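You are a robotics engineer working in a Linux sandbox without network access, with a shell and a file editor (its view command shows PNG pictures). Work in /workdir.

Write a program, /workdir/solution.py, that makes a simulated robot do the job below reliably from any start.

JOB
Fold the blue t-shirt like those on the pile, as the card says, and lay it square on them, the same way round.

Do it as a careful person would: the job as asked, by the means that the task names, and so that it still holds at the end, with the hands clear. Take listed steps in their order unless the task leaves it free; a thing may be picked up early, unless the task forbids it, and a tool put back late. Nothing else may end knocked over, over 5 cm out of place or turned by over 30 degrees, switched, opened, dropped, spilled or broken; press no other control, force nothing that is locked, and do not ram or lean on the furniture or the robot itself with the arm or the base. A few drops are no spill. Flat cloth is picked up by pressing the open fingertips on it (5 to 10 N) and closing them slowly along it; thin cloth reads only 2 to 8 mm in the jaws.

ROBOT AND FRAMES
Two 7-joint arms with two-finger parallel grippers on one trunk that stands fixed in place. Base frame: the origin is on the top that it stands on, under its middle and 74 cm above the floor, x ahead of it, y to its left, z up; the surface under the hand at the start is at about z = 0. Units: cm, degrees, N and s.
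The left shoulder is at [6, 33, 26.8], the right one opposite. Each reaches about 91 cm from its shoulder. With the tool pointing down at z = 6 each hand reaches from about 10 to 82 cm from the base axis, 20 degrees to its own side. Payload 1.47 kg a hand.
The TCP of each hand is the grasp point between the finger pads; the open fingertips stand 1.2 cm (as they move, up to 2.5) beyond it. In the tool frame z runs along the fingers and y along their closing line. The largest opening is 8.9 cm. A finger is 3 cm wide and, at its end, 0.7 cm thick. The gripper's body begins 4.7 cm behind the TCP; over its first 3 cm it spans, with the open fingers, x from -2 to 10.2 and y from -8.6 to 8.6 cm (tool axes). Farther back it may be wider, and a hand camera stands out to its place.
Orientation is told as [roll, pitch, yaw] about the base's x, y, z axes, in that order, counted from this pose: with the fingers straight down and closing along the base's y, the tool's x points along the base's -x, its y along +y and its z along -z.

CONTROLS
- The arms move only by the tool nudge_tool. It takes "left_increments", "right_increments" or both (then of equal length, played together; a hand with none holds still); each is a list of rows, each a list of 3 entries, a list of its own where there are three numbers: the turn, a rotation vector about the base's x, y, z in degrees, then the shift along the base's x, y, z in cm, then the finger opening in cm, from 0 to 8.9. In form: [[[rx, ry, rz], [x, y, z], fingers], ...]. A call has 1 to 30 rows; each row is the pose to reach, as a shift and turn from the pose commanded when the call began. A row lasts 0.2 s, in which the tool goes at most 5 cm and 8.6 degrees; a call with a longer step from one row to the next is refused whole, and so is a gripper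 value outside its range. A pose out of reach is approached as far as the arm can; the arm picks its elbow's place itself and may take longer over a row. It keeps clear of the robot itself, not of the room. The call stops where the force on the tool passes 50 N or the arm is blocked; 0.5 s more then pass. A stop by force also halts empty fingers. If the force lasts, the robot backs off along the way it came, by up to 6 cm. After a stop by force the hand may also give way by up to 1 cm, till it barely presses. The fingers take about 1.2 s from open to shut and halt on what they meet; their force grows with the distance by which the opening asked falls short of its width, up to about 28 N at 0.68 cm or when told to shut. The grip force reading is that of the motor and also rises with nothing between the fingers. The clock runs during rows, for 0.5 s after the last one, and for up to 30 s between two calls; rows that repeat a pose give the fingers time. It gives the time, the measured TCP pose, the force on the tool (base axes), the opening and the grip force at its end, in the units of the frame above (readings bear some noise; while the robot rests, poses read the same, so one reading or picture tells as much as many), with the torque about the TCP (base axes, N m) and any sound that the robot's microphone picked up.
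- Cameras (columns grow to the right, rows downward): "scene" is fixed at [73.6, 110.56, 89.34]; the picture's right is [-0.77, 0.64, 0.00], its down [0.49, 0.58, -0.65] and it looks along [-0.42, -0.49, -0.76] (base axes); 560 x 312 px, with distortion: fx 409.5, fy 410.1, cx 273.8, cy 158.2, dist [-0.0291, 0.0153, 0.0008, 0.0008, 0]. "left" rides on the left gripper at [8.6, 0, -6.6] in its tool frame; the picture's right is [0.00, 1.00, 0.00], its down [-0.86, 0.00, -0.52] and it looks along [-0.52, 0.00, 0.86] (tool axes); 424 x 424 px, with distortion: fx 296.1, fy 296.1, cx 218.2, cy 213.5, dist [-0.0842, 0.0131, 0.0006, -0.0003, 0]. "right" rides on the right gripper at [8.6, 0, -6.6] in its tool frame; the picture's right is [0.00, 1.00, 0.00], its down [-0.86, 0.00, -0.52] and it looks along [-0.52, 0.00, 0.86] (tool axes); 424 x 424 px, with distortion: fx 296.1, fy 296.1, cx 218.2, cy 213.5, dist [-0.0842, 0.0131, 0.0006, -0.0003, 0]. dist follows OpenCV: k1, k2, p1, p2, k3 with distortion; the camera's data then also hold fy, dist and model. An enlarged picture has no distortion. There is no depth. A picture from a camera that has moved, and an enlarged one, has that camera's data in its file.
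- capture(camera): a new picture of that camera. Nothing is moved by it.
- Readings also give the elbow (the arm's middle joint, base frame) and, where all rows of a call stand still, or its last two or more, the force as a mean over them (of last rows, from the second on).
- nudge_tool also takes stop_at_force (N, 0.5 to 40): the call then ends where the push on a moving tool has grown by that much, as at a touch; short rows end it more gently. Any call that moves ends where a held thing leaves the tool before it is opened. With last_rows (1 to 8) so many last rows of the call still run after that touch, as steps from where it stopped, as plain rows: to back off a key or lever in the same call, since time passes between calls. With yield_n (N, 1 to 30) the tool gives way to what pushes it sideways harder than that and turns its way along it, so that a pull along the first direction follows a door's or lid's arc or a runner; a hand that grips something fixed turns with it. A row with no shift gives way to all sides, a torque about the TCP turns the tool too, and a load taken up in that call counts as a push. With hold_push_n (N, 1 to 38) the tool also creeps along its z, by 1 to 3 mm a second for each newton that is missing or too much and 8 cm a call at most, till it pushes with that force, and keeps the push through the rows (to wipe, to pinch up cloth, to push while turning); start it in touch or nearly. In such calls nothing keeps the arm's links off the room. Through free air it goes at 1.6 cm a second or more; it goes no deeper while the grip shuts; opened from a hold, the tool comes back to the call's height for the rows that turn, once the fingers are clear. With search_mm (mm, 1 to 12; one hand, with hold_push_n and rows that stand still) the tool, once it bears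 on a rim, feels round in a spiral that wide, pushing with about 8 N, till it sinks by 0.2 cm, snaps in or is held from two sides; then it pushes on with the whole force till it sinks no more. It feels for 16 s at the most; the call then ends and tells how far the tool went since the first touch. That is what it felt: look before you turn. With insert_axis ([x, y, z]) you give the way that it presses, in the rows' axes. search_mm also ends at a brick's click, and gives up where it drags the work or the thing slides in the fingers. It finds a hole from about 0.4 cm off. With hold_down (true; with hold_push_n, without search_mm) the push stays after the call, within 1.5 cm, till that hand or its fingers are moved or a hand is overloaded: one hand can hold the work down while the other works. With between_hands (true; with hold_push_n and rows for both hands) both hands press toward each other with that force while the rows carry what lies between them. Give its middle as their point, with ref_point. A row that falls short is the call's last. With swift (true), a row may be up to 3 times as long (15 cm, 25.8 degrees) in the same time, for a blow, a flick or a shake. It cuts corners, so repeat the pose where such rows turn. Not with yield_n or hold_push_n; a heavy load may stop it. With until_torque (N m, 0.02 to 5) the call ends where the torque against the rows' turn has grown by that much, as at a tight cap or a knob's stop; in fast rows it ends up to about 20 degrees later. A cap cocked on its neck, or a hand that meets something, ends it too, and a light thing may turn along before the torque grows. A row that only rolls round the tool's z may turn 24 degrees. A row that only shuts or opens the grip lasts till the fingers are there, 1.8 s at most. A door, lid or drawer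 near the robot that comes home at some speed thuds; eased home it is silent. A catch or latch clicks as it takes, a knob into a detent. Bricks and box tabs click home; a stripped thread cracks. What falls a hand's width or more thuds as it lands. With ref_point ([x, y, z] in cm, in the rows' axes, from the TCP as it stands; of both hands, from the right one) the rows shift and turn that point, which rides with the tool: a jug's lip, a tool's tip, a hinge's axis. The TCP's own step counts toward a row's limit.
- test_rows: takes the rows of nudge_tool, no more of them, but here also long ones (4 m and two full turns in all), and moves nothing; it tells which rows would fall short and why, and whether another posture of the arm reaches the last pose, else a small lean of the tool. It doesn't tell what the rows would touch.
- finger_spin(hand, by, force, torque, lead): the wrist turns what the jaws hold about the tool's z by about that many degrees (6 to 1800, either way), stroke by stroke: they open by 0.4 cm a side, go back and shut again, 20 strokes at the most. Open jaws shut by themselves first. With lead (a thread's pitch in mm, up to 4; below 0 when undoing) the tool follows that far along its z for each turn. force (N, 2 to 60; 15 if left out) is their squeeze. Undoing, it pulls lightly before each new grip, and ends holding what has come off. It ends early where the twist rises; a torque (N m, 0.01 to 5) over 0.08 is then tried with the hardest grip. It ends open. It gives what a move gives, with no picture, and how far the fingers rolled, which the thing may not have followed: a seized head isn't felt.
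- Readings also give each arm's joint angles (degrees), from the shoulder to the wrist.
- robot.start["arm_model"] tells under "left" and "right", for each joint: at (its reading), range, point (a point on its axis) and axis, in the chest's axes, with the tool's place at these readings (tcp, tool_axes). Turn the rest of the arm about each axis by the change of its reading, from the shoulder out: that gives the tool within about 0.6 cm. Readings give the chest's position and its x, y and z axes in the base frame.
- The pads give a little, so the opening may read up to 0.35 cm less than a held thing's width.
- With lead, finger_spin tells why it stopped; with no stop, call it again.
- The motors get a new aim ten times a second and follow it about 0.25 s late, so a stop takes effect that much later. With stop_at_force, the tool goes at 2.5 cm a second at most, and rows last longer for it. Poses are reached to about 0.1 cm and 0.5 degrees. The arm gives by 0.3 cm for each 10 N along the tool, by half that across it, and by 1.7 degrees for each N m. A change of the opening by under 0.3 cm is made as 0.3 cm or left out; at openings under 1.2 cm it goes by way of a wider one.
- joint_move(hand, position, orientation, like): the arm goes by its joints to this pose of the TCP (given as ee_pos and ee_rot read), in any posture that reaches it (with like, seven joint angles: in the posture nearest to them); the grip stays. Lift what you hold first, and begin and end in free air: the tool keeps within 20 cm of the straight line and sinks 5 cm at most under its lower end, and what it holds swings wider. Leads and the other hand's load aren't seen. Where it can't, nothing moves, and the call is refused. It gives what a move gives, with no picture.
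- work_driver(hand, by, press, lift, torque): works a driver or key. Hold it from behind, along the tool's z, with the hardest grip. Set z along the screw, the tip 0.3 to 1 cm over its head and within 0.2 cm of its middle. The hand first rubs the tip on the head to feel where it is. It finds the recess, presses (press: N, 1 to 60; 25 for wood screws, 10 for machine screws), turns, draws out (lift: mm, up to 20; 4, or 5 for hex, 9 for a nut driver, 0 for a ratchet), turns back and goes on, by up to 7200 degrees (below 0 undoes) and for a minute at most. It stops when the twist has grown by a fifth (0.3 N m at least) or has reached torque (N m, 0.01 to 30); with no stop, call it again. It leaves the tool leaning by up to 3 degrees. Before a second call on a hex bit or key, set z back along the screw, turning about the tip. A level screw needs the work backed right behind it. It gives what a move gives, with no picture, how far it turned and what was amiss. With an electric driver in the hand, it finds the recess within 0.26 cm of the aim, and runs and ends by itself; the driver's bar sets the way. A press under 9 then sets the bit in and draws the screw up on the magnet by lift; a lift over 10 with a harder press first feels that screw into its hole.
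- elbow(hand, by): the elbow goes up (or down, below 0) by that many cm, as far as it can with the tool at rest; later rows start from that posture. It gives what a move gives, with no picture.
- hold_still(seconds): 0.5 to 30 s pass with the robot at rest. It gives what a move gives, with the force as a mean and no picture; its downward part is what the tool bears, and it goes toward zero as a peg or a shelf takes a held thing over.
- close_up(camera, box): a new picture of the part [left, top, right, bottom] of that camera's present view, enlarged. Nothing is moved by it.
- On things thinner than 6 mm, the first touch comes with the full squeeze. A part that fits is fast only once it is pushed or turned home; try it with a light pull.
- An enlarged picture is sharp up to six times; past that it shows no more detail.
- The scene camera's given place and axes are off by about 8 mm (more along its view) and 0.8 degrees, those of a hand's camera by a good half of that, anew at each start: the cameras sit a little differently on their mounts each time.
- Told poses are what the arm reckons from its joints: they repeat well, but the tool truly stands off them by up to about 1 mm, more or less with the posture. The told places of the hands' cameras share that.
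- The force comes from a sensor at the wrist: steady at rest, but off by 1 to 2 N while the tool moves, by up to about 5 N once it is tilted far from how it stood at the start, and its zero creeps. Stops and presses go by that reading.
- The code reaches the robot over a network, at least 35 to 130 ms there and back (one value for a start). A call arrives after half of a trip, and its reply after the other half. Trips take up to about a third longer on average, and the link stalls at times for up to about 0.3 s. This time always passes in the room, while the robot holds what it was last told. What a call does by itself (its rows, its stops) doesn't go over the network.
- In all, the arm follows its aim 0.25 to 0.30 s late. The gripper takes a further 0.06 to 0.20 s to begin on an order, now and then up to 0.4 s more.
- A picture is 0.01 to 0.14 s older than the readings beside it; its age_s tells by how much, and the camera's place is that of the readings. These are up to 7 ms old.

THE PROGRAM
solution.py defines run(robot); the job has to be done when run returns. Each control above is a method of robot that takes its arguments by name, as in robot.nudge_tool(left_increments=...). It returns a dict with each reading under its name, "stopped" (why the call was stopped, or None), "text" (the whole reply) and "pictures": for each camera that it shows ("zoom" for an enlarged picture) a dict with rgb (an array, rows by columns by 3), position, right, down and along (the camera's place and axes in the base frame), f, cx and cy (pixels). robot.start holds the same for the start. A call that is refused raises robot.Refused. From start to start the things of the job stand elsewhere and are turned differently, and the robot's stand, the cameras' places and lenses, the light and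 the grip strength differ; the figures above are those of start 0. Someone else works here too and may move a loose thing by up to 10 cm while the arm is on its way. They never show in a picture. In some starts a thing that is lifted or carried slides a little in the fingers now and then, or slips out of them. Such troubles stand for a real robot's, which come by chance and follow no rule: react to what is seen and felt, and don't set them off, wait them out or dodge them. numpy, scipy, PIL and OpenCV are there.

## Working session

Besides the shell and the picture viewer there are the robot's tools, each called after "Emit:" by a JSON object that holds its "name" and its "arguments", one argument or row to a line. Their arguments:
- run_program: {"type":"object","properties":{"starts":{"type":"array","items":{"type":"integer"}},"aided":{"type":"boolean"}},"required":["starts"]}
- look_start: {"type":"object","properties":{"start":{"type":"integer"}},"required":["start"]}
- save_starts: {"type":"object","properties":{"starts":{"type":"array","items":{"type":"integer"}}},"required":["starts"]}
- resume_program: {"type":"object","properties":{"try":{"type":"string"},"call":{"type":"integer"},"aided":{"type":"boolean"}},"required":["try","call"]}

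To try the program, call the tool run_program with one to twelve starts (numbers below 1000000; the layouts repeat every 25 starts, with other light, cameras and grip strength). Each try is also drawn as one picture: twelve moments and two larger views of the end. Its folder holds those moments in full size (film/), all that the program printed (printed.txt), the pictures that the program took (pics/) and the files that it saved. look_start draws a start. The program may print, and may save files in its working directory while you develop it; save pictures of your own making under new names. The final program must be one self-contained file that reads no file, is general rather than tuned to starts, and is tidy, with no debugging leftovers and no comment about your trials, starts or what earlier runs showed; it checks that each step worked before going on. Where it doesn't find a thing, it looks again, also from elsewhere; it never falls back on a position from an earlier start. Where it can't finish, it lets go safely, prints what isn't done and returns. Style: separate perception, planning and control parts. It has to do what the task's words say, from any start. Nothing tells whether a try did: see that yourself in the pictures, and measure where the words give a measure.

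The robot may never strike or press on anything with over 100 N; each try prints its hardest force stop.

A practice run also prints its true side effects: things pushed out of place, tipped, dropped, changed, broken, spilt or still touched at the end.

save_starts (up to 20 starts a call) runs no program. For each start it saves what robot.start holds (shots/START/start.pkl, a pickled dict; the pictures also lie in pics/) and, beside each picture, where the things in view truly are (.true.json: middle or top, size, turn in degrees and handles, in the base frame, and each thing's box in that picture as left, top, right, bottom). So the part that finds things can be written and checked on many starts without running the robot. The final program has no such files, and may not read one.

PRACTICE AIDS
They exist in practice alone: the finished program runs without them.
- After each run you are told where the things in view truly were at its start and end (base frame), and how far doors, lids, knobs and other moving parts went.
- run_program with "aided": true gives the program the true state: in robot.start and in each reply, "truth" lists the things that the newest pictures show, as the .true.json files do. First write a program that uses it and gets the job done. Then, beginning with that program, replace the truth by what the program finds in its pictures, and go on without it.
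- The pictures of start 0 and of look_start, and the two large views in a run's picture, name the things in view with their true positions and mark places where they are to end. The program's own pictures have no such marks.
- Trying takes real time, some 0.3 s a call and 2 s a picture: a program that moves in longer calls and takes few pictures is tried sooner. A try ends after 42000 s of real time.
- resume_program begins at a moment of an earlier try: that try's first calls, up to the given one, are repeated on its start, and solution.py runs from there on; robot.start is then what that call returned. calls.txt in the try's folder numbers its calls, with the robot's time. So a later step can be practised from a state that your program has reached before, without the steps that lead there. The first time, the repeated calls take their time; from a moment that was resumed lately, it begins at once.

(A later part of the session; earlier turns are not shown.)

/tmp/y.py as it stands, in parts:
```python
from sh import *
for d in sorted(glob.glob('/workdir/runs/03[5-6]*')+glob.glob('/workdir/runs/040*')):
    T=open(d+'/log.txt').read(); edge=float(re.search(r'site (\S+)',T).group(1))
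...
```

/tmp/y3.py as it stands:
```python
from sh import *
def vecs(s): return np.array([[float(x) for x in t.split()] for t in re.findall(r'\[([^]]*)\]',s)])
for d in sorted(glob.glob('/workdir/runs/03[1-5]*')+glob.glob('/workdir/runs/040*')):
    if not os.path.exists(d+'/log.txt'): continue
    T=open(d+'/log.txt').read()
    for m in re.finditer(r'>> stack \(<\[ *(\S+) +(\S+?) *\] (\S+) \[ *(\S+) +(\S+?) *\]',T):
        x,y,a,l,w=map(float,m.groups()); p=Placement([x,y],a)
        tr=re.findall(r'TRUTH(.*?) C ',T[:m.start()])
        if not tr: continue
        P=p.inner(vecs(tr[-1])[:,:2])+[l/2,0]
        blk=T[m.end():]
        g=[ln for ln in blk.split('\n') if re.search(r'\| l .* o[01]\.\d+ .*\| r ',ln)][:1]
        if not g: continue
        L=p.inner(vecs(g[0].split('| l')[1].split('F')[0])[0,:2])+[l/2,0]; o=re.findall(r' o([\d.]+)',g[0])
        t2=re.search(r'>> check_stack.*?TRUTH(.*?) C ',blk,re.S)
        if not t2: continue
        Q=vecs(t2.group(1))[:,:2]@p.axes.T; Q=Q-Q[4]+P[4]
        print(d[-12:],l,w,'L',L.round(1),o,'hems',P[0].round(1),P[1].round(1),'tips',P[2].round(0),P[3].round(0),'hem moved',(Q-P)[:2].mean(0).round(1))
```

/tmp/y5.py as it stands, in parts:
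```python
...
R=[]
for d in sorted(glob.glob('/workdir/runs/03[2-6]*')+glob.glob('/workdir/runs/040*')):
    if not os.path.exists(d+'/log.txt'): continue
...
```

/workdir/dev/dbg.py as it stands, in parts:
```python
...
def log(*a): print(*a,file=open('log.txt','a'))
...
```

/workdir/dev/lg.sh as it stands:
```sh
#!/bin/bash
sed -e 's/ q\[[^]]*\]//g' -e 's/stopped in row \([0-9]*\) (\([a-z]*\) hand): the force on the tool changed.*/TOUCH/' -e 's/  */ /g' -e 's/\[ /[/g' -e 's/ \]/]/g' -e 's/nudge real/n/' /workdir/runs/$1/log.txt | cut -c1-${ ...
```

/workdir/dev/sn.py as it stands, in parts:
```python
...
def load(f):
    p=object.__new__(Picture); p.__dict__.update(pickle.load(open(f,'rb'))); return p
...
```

```bash
cd /workdir; f(){ sed -e 's/  */ /g' -e 's/nudge real [0-9]*/n/' -e 's/stopped in row [0-9]* ([a-z]* hand): the force on the tool changed.*/TOUCH/' runs/$1/log.txt | awk -v a="#$2 " -v b="#$3 " 'index($0,a)==1{f=1} f&&/\| l|>>/{sub(/\| r .*q\[[^]]*\]/,""); print substr($0,1,210)} index($0,b)==1{exit}'; }; f 041_start405 76 101; echo; f 041_start410 104 123; echo; f 036_start205 60 82; grep -h '^site\|^end' runs/041_start405/log.txt runs/041_start410/log.txt runs/036_start205/log.txt runs/036_start210/log.txt; python - <<'E'
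import pickle
s=pickle.load(open('/workdir/shots/13/start.pkl','rb')); print(s['arm_model']['left']['range'],s['arm_model']['right']['range'])
E
```

```text
>> regrip ()
#80 n t=209.2 | l [10.4 75.8 20.8] F[-0.4 -0. -0.2] o2.52 q[-21, 18, 10, 92, -3, 69, 33] 
>> pinch (l:Aim([25. 64.8 0. ] y0) r:Aim([ 9.7 10.2 0. ] y174))
#81 n t=216.4 | l [25. 64.8 14. ] F[-0.4 0.3 -0.3] o4.0 q[-15, 25, 25, 95, -12, 61, -31]  
#82 n t=218.4 | l [25. 64.8 2.3] F[-0.3 -0. -0.1] o4.0 q[-15, 36, 23, 101, -19, 46, -28]  
#83 n t=220.4 | l [25. 64.8 0.2] F[-0.3 0.1 1.3] o4.0 q[-14, 38, 22, 100, -19, 44, -27] TOUCH
#85 n t=224.1 | l [25.1 64.8 0.2] F[-0.9 -1.3 4.7] o0.36 q[-14, 38, 22, 100, -19, 44, -27]  
>> spread ()
#86 n t=229.9 | l [44.4 69.5 55.7] F[-1.2 -1.9 0.1] o0.36 q[3, 24, 12, 57, -8, 42, 60]  
#87 n t=234.3 | l [44.5 78. 55.9] F[-1.6 -3.2 0.2] o0.36 q[0, 31, 10, 54, -10, 27, 56]  TOUCH
>> drape (73.0 29)
#88 n t=239.8 | l [ 7.5 82. 9. ] F[-0.3 -0.1 -0.3] o0.36 q[-24, 32, 6, 91, -4, 55, 28]  
>> pinch (r:Aim([25.2 37.1 0. ] y138))
>> spread ()
#96 n t=265.5 | l [44.5 66. 56. ] F[-1.2 -1.8 0.1] o0.36 q[6, 23, 11, 54, -7, 50, 62]  
#97 n t=269.6 | l [44.4 73.6 56. ] F[-1.8 -3.6 0.7] o0.36 q[2, 27, 10, 55, -7, 36, 57]  TOUCH
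>> lay_out (63 6.5)
#98 n t=276.5 | l [ 7.3 70.1 13.7] F[-0.2 -0.5 -1.3] o0.36 q[-10, 15, 2, 108, -12, 63, 42]  
#99 n t=279.2 | l [11.2 71.2 3.6] F[-2.7 -2.8 3.5] o0.36 q[-14, 24, 5, 115, -4, 39, 38]  stopped in row 8 (left hand): the force on the tool passed its limit at 90 N (the readings are from after the 
>> attempt ()
>> pick_up ()
>> put_down ()
#100 n t=282.8 | l [20.5 51. 39.9] F[-0.4 0.2 -1.2] o0.36 q[0, 0, 14, 85, 0, 95, 59]  

>> spread ()
#106 n t=310.9 | l [45. 66.5 56. ] F[-0.7 -0.4 -1.7] o0.24 q[13, 23, 0, 54, 0, 48, 58]  
#107 n t=314.2 | l [44.9 72.1 56. ] F[-0.9 -1.5 -1.2] o0.24 q[10, 26, 0, 54, 0, 39, 54]  TOUCH
>> lay_out (60.7 6.5)
#108 n t=320.9 | l [ 7.8 67.6 13.8] F[ 0.8 -0.6 0. ] o0.24 q[2, 11, -9, 113, -8, 62, 42]  
#109 n t=323.2 | l [11.3 68.4 2.6] F[ 0.3 -0.7 -0.1] o0.24 q[-3, 21, -5, 120, 3, 36, 34]  
#110 n t=325.3 | l [13.8 68.2 17.3] F[-0. -0.3 -0.5] o2.52 q[-1, 11, -5, 108, 1, 60, 38]  
#111 n t=330.0 | l [21. 42.3 56. ] F[ 0.1 0.2 -0.4] o8.83 q[10, -4, 3, 65, 15, 106, -24]  
>> turn_over (<[19.3 1.9] -0.4 > 0.0)
>> pinch (l:Aim([34.7 65.9 0. ] y90) r:Aim([34.6 7.3 0. ] y90) l:0.4 r:0.0)
#114 n t=336.1 | l [34.7 65.9 2.2] F[ 0.4 -0.1 0. ] o4.01 q[12, 49, -4, 74, 3, 56, 52]  
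#115 n t=338.1 | l [34.8 66. 0.2] F[ 0.8 -0.1 1.8] o4.01 q[12, 50, -4, 75, 4, 53, 51] TOUCH
#117 n t=341.9 | l [34.8 66. 0.3] F[ 0.3 -0.3 3.6] o0.43 q[12, 51, -4, 74, 4, 53, 51]  
#118 n t=344.9 | l [30.6 65.9 43.7] F[-0.6 -0.8 -0.6] o0.43 q[10, 21, -5, 55, 2, 85, 50]  
>> spread (58.6)
#119 n t=347.5 | l [45. 70.6 56.1] F[-0.7 -0.7 -1.2] o0.41 q[13, 26, -4, 53, 3, 43, 55]  
#120 n t=349.4 | l [45. 72.7 55.9] F[-0.6 -2.6 -1.2] o0.41 q[12, 27, -4, 55, 3, 37, 52]  TOUCH
>> lay_out (61.9 0.0)
#121 n t=356.1 | l [ 8.5 70.2 3.9] F[ 5.6 -4. 18.8] o0.41 q[4, 24, -13, 113, -5, 48, 40]  
#122 n t=357.2 | l [ 6.9 70.2 3.5] F[-0.8 -2. -3.6] o0.36 q[4, 24, -14, 115, -7, 47, 40]  stopped in row 1 (left hand): the force on the tool passed its limit at 66 N (the readings are from after the 

>> spread ()
#62 n t=172.4 | l [44.4 67. 55.9] F[ 0.2 -0.2 -1.8] o0.25 q[13, 23, 0, 55, 0, 48, 58]  
#63 n t=176.3 | l [44.6 74.4 56. ] F[ 0.1 -1.6 -2. ] o0.25 q[9, 27, 0, 55, 0, 34, 53]  TOUCH
>> lay_out (63 6.5)
#64 n t=183.8 | l [ 7.5 70.1 13.7] F[ 0.2 -0.6 0. ] o0.25 q[0, 15, -9, 108, -8, 63, 40]  
#65 n t=186.0 | l [11. 71.2 3.5] F[-6.3 -4.7 17.6] o0.25 q[-5, 24, -5, 115, 3, 39, 32]  
#66 n t=188.0 | l [13.4 70.5 16.3] F[-0.5 0.1 -0.2] o2.48 q[-3, 15, -5, 104, 2, 60, 35]  
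#67 n t=192.6 | l [20.6 42.5 56. ] F[-0.6 0.4 -0.3] o8.89 q[8, -4, 4, 65, 16, 106, -25]  
>> turn_over (<[18.4 4.9] 1.4 > 0.0)
>> pinch (l:Aim([31.4 68.6 0. ] y91) r:Aim([33.4 10.9 0. ] y91))
#70 n t=198.7 | l [31.3 68.6 2.3] F[-0.6 0.3 0. ] o3.49 q[8, 47, -3, 78, 3, 54, 50]  
#71 n t=200.7 | l [31.4 68.6 0.3] F[-0.2 -0.1 1.6] o3.49 q[8, 48, -3, 78, 3, 52, 50] TOUCH
#73 n t=205.0 | l [31.5 68.6 0.3] F[-1.4 -0.1 3.3] o0.4 q[8, 49, -3, 78, 3, 52, 50]  
#74 n t=207.8 | l [27.3 68.5 43.6] F[ 0.3 0.1 -1.1] o0.4 q[7, 21, -5, 55, 2, 87, 49]  
>> spread (57.7)
#75 n t=211.4 | l [44.4 70.3 56.2] F[ 0.3 -0.6 -1.3] o0.4 q[13, 25, -3, 55, 1, 42, 55]  
#76 n t=213.1 | l [44.6 72. 55.9] F[ 0.1 -1.3 -1.8] o0.4 q[11, 27, -3, 53, 2, 40, 53]  TOUCH
>> lay_out (59.9 0.0)
#77 n t=220.5 | l [ 7.3 68.1 2.6] F[-0.4 -0.5 0.2] o0.36 q[4, 23, -12, 117, -7, 46, 42]  
#78 n t=221.3 | l [ 5.3 68. 2. ] F[ 0.1 -0.8 0. ] o0.36 q[3, 22, -13, 119, -8, 45, 42]  
#79 n t=222.9 | l [ 3.8 68. 14. ] F[-0.2 -0.1 0. ] o2.45 q[4, 9, -14, 115, -10, 63, 40]  
#80 n t=227.5 | l [20.6 42.6 56. ] F[-0.4 0.2 -0.5] o8.86 q[19, -4, -4, 65, 15, 106, -24]  
site 41.467374485848566 <[17.6 58.5] -2.7 > <[18.   2.5] 0.0 >
end 89.5104086517791 park <[19.3 86.5] 0.0 > clear [21.5 40. ] stand <[23.  8.] 6.0 > bias {'left': array([0.3, 0.6])}
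site 41.95361804415012 <[20.2 53.3] 0.9 > <[18.5  2.3] 0.0 >
end 89.3109346659504 park <[21.6 86.3] 0.0 > clear [22. 39.] stand <[23.5  8. ] 3.0 > bias {'left': array([-0.3,  0. ])}
site 41.55156521310771 <[17.8 58.5] -2.6 > <[18.1  2.5] 0.0 >
end 89.5110623104382 park <[19.3 86.5] 0.0 > clear [21.6 40. ] stand <[23.1  7. ] 6.0 > bias {'left': array([-0.6,  0.2])}
site 42.39482998518398 <[20.5 53.2] 0.9 > <[18.9  2.7] 0.0 >
end 89.70930998024153 park <[22.9 86.7] 0.0 > clear [22.4 40. ] stand <[22.9  8. ] 0.0 > bias {'left': array([ 0.4, -0.5])}
[[-175.0, 175.0], [-116.0, 118.0], [-175.0, 175.0], [-3.0, 181.0], [-175.0, 175.0], [-95.0, 178.0], [-175.0, 175.0]] [[-175.0, 175.0], [-116.0, 118.0], [-175.0, 175.0], [-3.0, 181.0], [-175.0, 175.0], [-95.0, 178.0], [-175.0, 175.0]]
```

View /workdir/runs/041_start410/film.png

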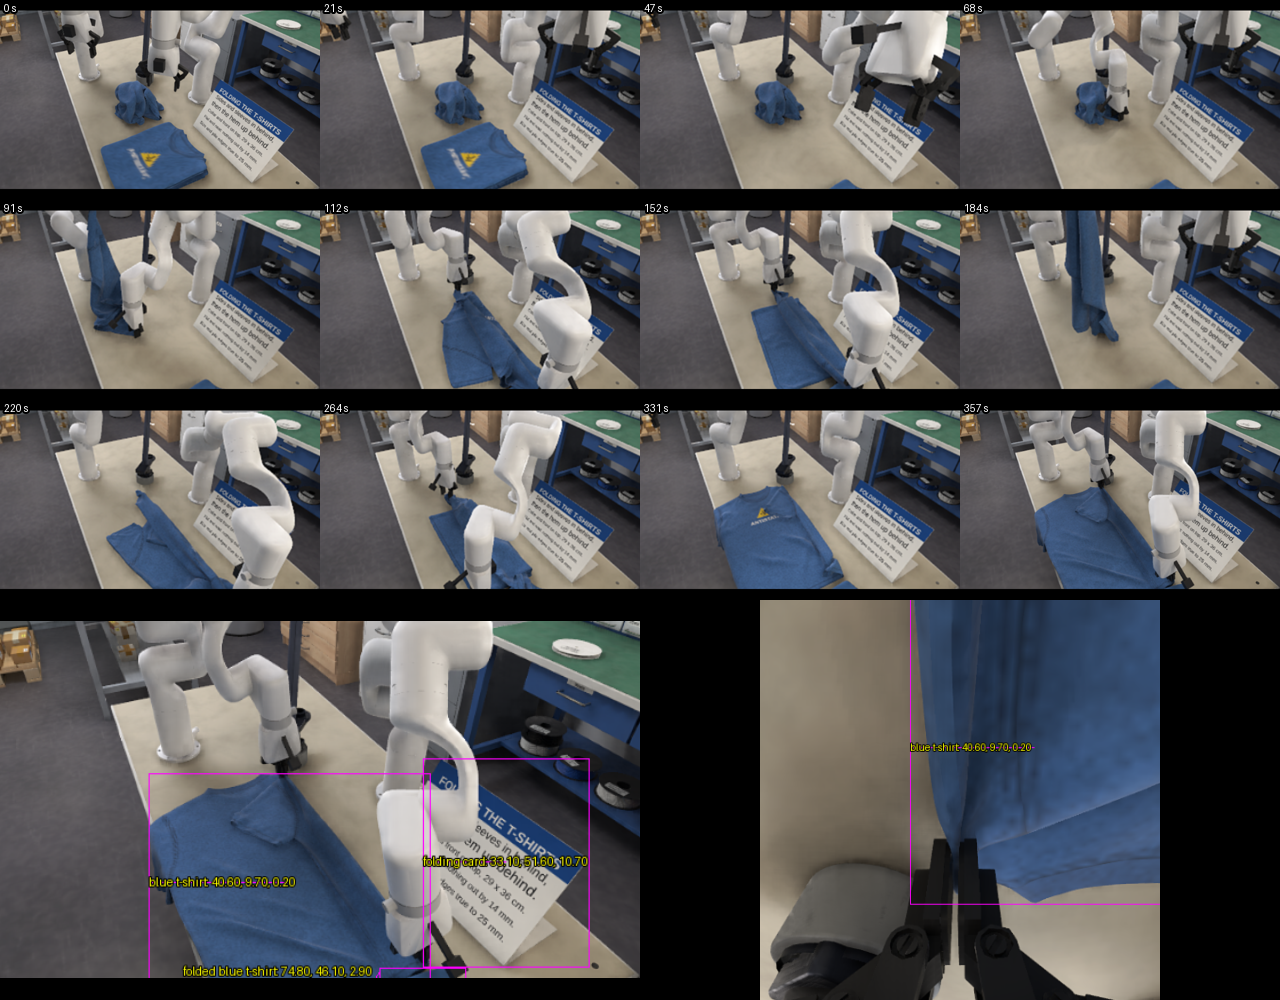

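```bash
cd /workdir; cat > /tmp/sel.py <<'E'
import re,glob,shutil,os
shutil.rmtree('/workdir/runs/zz',ignore_errors=True)
for d in sorted(glob.glob('/workdir/runs/041*')):
    T=open(d+'/log.txt').read(); ms=list(re.finditer(r'>> drape \((\S+) (\S+)\).*?#(\d+) pic right',T,re.S))
    for i,m in enumerate(ms):
        if m.group(2)=='46': print(d[-3:],ms[i-1].group(3),m.group(3),re.findall(r'find_collar.*',T[m.end():m.end()+700])[:1])
E
python /tmp/sel.py
```

```text
403 118 135 ['find_collar (<[22.  51.7] 94.5 > 6.1)']
403 156 171 ['find_collar (<[34.  42.6] 107.0 > 13.6)']
406 61 74 ['find_collar (<[25.9 50.8] 107.8 > 1.3)']
408 58 71 ['find_collar (<[36.3 36.3] 90.5 > 0.4)']
419 69 85 ['find_collar (<[31.  48.1] 88.8 > 2.6)']
419 142 163 ['find_collar (<[30.2 43.6] 106.0 > 13.9)']
```

```bash
cd /workdir; cat dev/tv.py | head -20; python dev/tv.py 4 1.15 '403/top_(118|135|156|171)|406/top_(061|074|08)|408/top_071|419/top_(069|085|142|163)' '041*'
```

```text
# tv.py COLS SCALE PATTERN RUNS : top views with outlines and true corners
from lib import *
import types
cols,k,pat=int(sys.argv[1]),float(sys.argv[2]),sys.argv[3]; ims=[];names=[]
for d in [x for g in sys.argv[4:] for x in sorted(glob.glob('/workdir/runs/'+g))]:
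    m=re.search(r'site .*> <\[ *(\S+) +(\S+?) *\]',open(d+'/log.txt').read()); y0=float(m.group(2)) if m else 6
    for f in sorted(glob.glob(d+'/top_*.npz')):
        if not re.search(pat,os.path.basename(f)): continue
        z=np.load(f); v=types.SimpleNamespace(rgb=z['rgb'].astype(float),STEP=0.25); h,w=v.rgb.shape[:2]
        v.xy=lattice((0,h*.25),(0,w*.25),.25)+z['o']; yr=(y0-10,y0+80)
        if w<290: yr=(v.xy[0,0,1],v.xy[0,-1,1])
        D=Draw(v,yr,k); D.outline(types.SimpleNamespace(mask=z['mask']))
        for p,t in zip(z['P'],['hA','hB','tB','tA','n']): D.dot(p,(255,255,255),t,2)
        ims.append(D.im); names.append(d.split('start')[-1]+' '+os.path.basename(f)[4:-4])
mont(ims,cols,'/workdir/v/a.png',names)Traceback (most recent call last):
  File "/workdir/dev/tv.py", line 15, in <module>
    mont(ims,cols,'/workdir/v/a.png',names)
    ~~~~^^^^^^^^^^^^^^^^^^^^^^^^^^^^^^^^^^^
  File "/workdir/dev/mont.py", line 3, in mont
    h=max(i.shape[0] for i in ims); w=max(i.shape[1] for i in ims)
ValueError: max() iterable argument is empty
```

View /workdir/v/a.png

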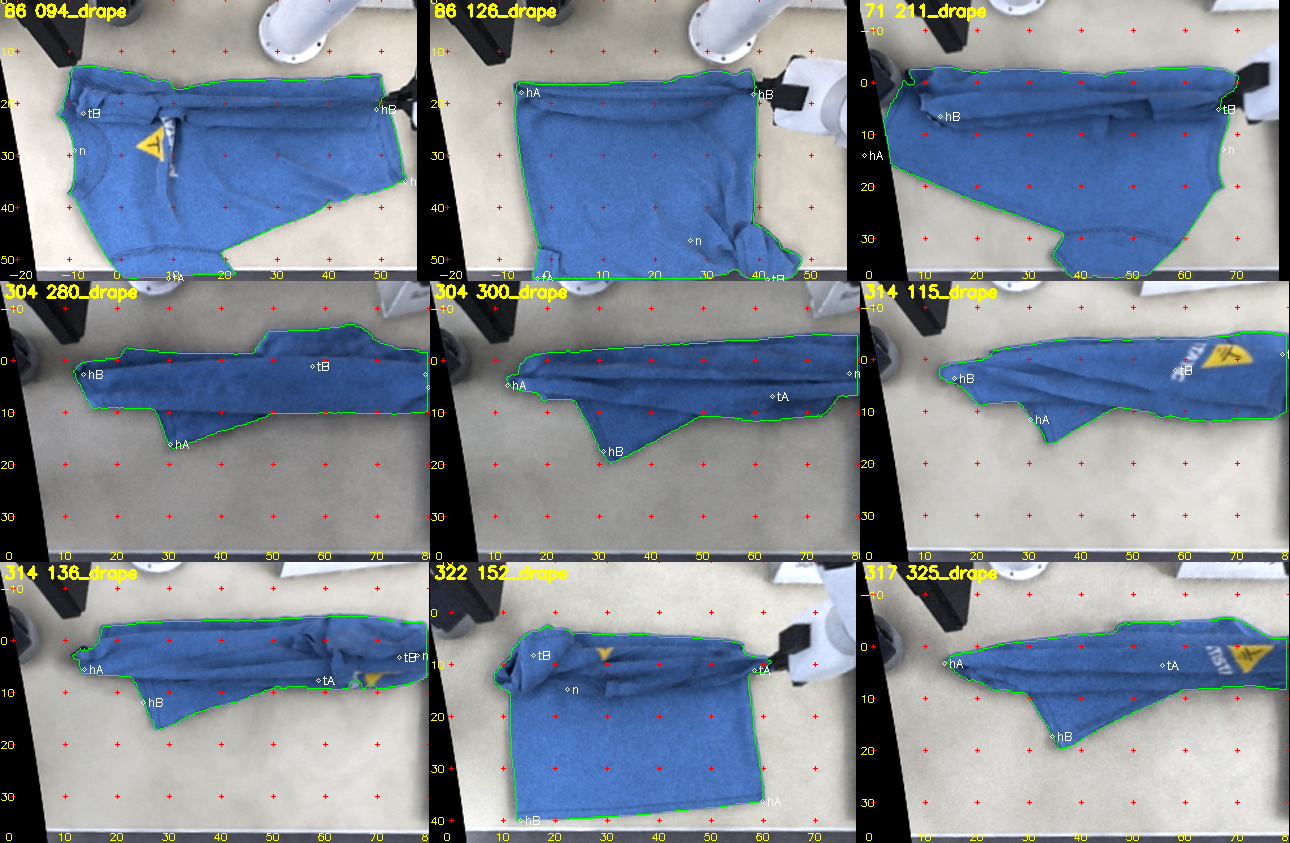

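```bash
cd /workdir; sed -i 's/re.search(pat,os.path.basename(f))/re.search(pat,f[f.index("start"):])/' dev/tv.py; python dev/tv.py 4 1.15 '403/top_(118|135|156|171)|406/top_(061|074|08)|408/top_071|419/top_(069|085|142|163)' '041*'
```

```text
(no output)
```

View /workdir/v/a.png

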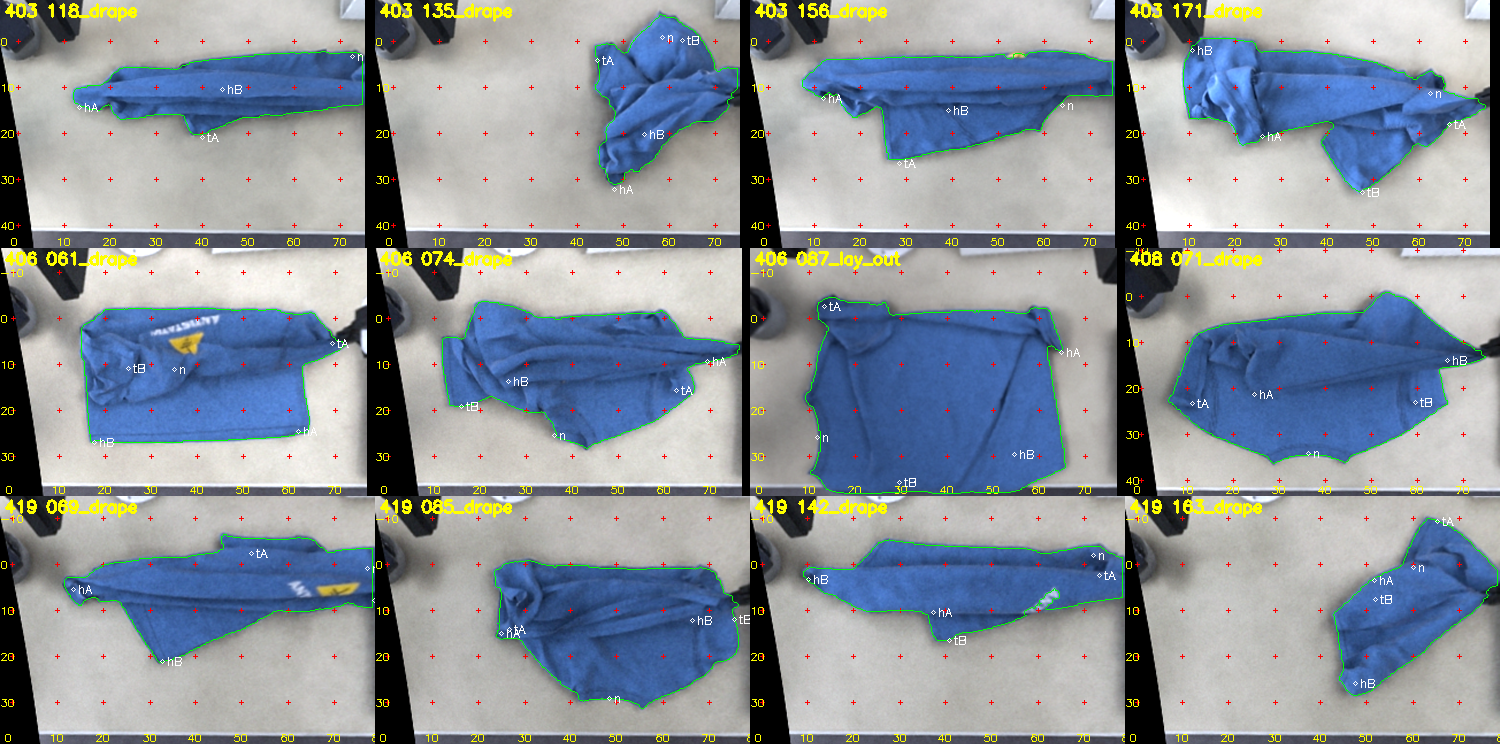

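```bash
cd /workdir; python dev/tv.py 6 1.25 'turn_round|check_stack' '041*'; cd dev; sed -i "s#glob.glob('/workdir/runs/03\[1-5\]\*')+glob.glob('/workdir/runs/040\*')#glob.glob('/workdir/runs/041*')#" /tmp/y3.py; PYTHONPATH=.:$PYTHONPATH python /tmp/y3.py;  sed -i "s#glob.glob('/workdir/runs/03\[2-6\]\*')+glob.glob('/workdir/runs/040\*')#glob.glob('/workdir/runs/041*')#" /tmp/y5.py; PYTHONPATH=.:$PYTHONPATH python /tmp/y5.py; sed -i "s#glob.glob('/workdir/runs/03\[5-6\]\*')+glob.glob('/workdir/runs/040\*')#glob.glob('/workdir/runs/041*')#" /tmp/y.py; PYTHONPATH=.:$PYTHONPATH python /tmp/y.py; cd ..; dev/lg.sh 041_start422 220 | awk '/= turn_round/{print} />> stack/{f=1} f{print} /check_stack Tr/{exit}'
```

```text
041_start400 35.9 28.7 L [10.4 11.7] ['0.83', '0.76'] hems [ 7.1 -4.8] [6.9 5.8] tips [17.  6.] [10. -5.] hem moved [-0.3  0.4]
041_start408 35.8 27.8 L [10.6 11.7] ['0.8', '0.8'] hems [ 7.7 -4.8] [7.7 4.6] tips [15.  7.] [11.  3.] hem moved [-0.2  0.4]
041_start413 35.2 29.6 L [ 9.4 12.5] ['0.8', '0.64'] hems [ 5.2 -3.2] [8.3 6.4] tips [15.  7.] [12.  3.] hem moved [-0.2 -0.3]
041_start416 36.2 29.2 L [11.4 11.8] ['0.72', '0.8'] hems [ 7.5 -5.7] [9.2 5.4] tips [17.  6.] [12.  2.] hem moved [-0.2 -0.5]
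041_start418 36.4 29.5 L [11.6 12.4] ['0.72', '0.68'] hems [ 6.9 -4.8] [8.8 6.3] tips [18.  8.] [13.  3.] hem moved [-0.8 -0.5]
041_start422 36.1 29.3 L [11.  11.4] ['0.57', '0.76'] hems [ 7.5 -6.8] [8.4 3.9] tips [15.  5.] [13.  3.] hem moved [ 5.4 -7.9]
0.36 0.36 0.36 041/400 166 touch z 0.2 F 1.4 shut z 0.3 F 5.4 skew [0.4, 1.0] hemang 0 True
0.36 0.44 0.44 041/422 129 touch z 0.2 F 1.7 shut z 0.2 F 4.8 skew [0.5, 1.3] hemang 1 True
0.4 0.36 0.32 041/418 114 touch z 0.2 F 1.7 shut z 0.3 F 3.7 skew [0.3, 0.9] hemang 0 True
0.41 0.36 0.32 041/401 125 touch z 0.2 F 1.7 shut z 0.3 F 4.4 skew [0.6, 1.8] hemang 0 True
0.41 0.36 0.36 041/408 96 touch z 0.3 F 1.5 shut z 0.3 F 3.1 skew [0.2, 0.5] hemang 0 True
0.44 0.4 0.4 041/405 209 touch z 0.2 F 1.4 shut z 0.2 F 4.3 skew [-0.3, -0.8] hemang -1 True
0.44 0.41 0.37 041/406 186 touch z 0.2 F 2.0 shut z 0.3 F 4.2 skew [0.3, 0.8] hemang 1 True
0.48 0.44 0.44 041/413 148 touch z 0.2 F 1.6 shut z 0.3 F 4.4 skew [-0.2, -0.7] hemang -2 True
0.68 0.32 0.32 041/416 115 touch z 0.2 F 1.0 shut z 0.2 F 3.6 skew [0.2, 0.6] hemang 0 True
041/400 61 peek in/out [-0.2  0.5] drift 0.4 lineang 0.1 grip [-12.2  12.6] sh [14.2 14. ] hem [13.8 13.8] land 0.0 after [13.5 14. ] turn -1.0 mark -1.1
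041/406 37 peek in/out [0.6 0.5] drift 0.4 lineang 0.2 grip [-11.5  11.8] sh [13.5 13.5] hem [14.  13.8] land -0.0 after [13.8 14. ] turn 2.3 mark 0.2
041/408 42 peek in/out [-0.5  0.5] drift 1.0 lineang 2.8 grip [-11.7  12.4] sh [13.8 14. ] hem [13.2 13.5] land -0.3 after [12.8 14. ] turn 5.6 mark -0.2
041/413 38 peek in/out [ 0.8 -0.4] drift 1.1 lineang 4.2 grip [-12.1  12.9] sh [14.2 14.8] hem [13.6 13.5] land -0.7 after [14.8 14. ] turn 9.4 mark 0.2
041/416 42 peek in/out [0.1 0.8] drift 0.4 lineang 2.8 grip [-11.9  12.6] sh [14.2 14.2] hem [13.8 13.6] land -0.6 after [14. 14.] turn 3.5 mark -0.1
041/418 43 peek in/out [0.  0.2] drift -0.5 lineang 1.3 grip [-12.1  13.2] sh [14.5 14.5] hem [13.2 13.2] land -0.6 after [15.2 13.2] turn 3.2 mark 0.6
041/422 41 peek in/out [0.  0.4] drift 0.9 lineang 3.6 grip [-11.9  12.5] sh [14.  14.2] hem [14.  14.1] land -0.7 after [14.  13.8] turn 4.9 mark -0.9
 = turn_round <[22.8 8.6] 3.1 [36.1 29.3]>
>> stack (<[22.8 8.6] 3.1 [36.1 29.3]>)
>> pinch (l:Aim([14.8 19.7 0.8] y3) r:Aim([37.5 22. 0.8] y3) l:0.7 r:0.5)
#196 n 10 t=528.3 | l [14.8 19.7 3.] F[0.2 0.4 -0.1] o4.43 | r [37.4 22.1 3.] F[-0.7 -0.6 -0.1] o4.47 
#197 n 66 t=530.4 | l [14.8 19.6 0.4] F[-0.3 0.6 3.2] o4.47 TOUCH
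#198 n 78 t=532.4 | r [37.6 22.1 0.5] F[-1.2 -0.5 2.9] o4.51 TOUCH
#199 n 139 t=535.3 | l [15.1 19.6 0.6] F[0.4 0.6 10.] o0.57 | r [37.6 22.2 0.7] F[-1.3 -3.1 13.1] o0.76 
#200 n 66 t=536.6 | l [14.7 19.8 0.4] F[0.8 1. 3.2] o4.47 
#201 n 46 t=537.6 | l [14.7 18.6 2.9] F[0.1 0.1 0.3] o4.47 
#202 n 80 t=539.5 | l [15.1 18.7 0.9] F[0.6 0.1 2.6] o4.47 TOUCH
#203 n 116 t=541.9 | l [15.2 18.7 0.9] F[0.7 1. 6.] o0.67 
#204 n 216 t=547.2 | l [12.9 53.7 5.8] F[0.4 0. 0.6] o0.63 | r [35.5 56.6 5.9] F[-1.4 -1.7 1.2] o0.63 
#205 n 57 t=549.6 | l [13. 55.3 18.1] F[0.2 0.2 0.2] o2.52 | r [35.5 58.3 17.9] F[-0.4 -0.7 0.1] o2.52 
>> check_stack (<[22.8 8.6] 3.1 [36.1 29.3]> )
#206 n 5 t=554.8 | l [20.9 44.3 52.] F[-0.1 0.2 0.] o8.88 | r [58.8 -17.9 35.2] F[-0.6 -0.6 0.] o8.88 
#207 pic left TRUTH [14.9 32. 4.8] [21.3 37.6 5.1] [18.7 41.6 4.1] [17. 43.7 6.1] [5.6 43. 4.1] C [11.6 27.3] [41.2 31.] [37.4 59.6] [4.9 57.5] open 0.31 top 9.3 
 = placed_on <[22.2 42.9] 8.0 >
 = edge_miss 2.7
!! check_stack Trouble('the shirt does not lie square on the pile')
```

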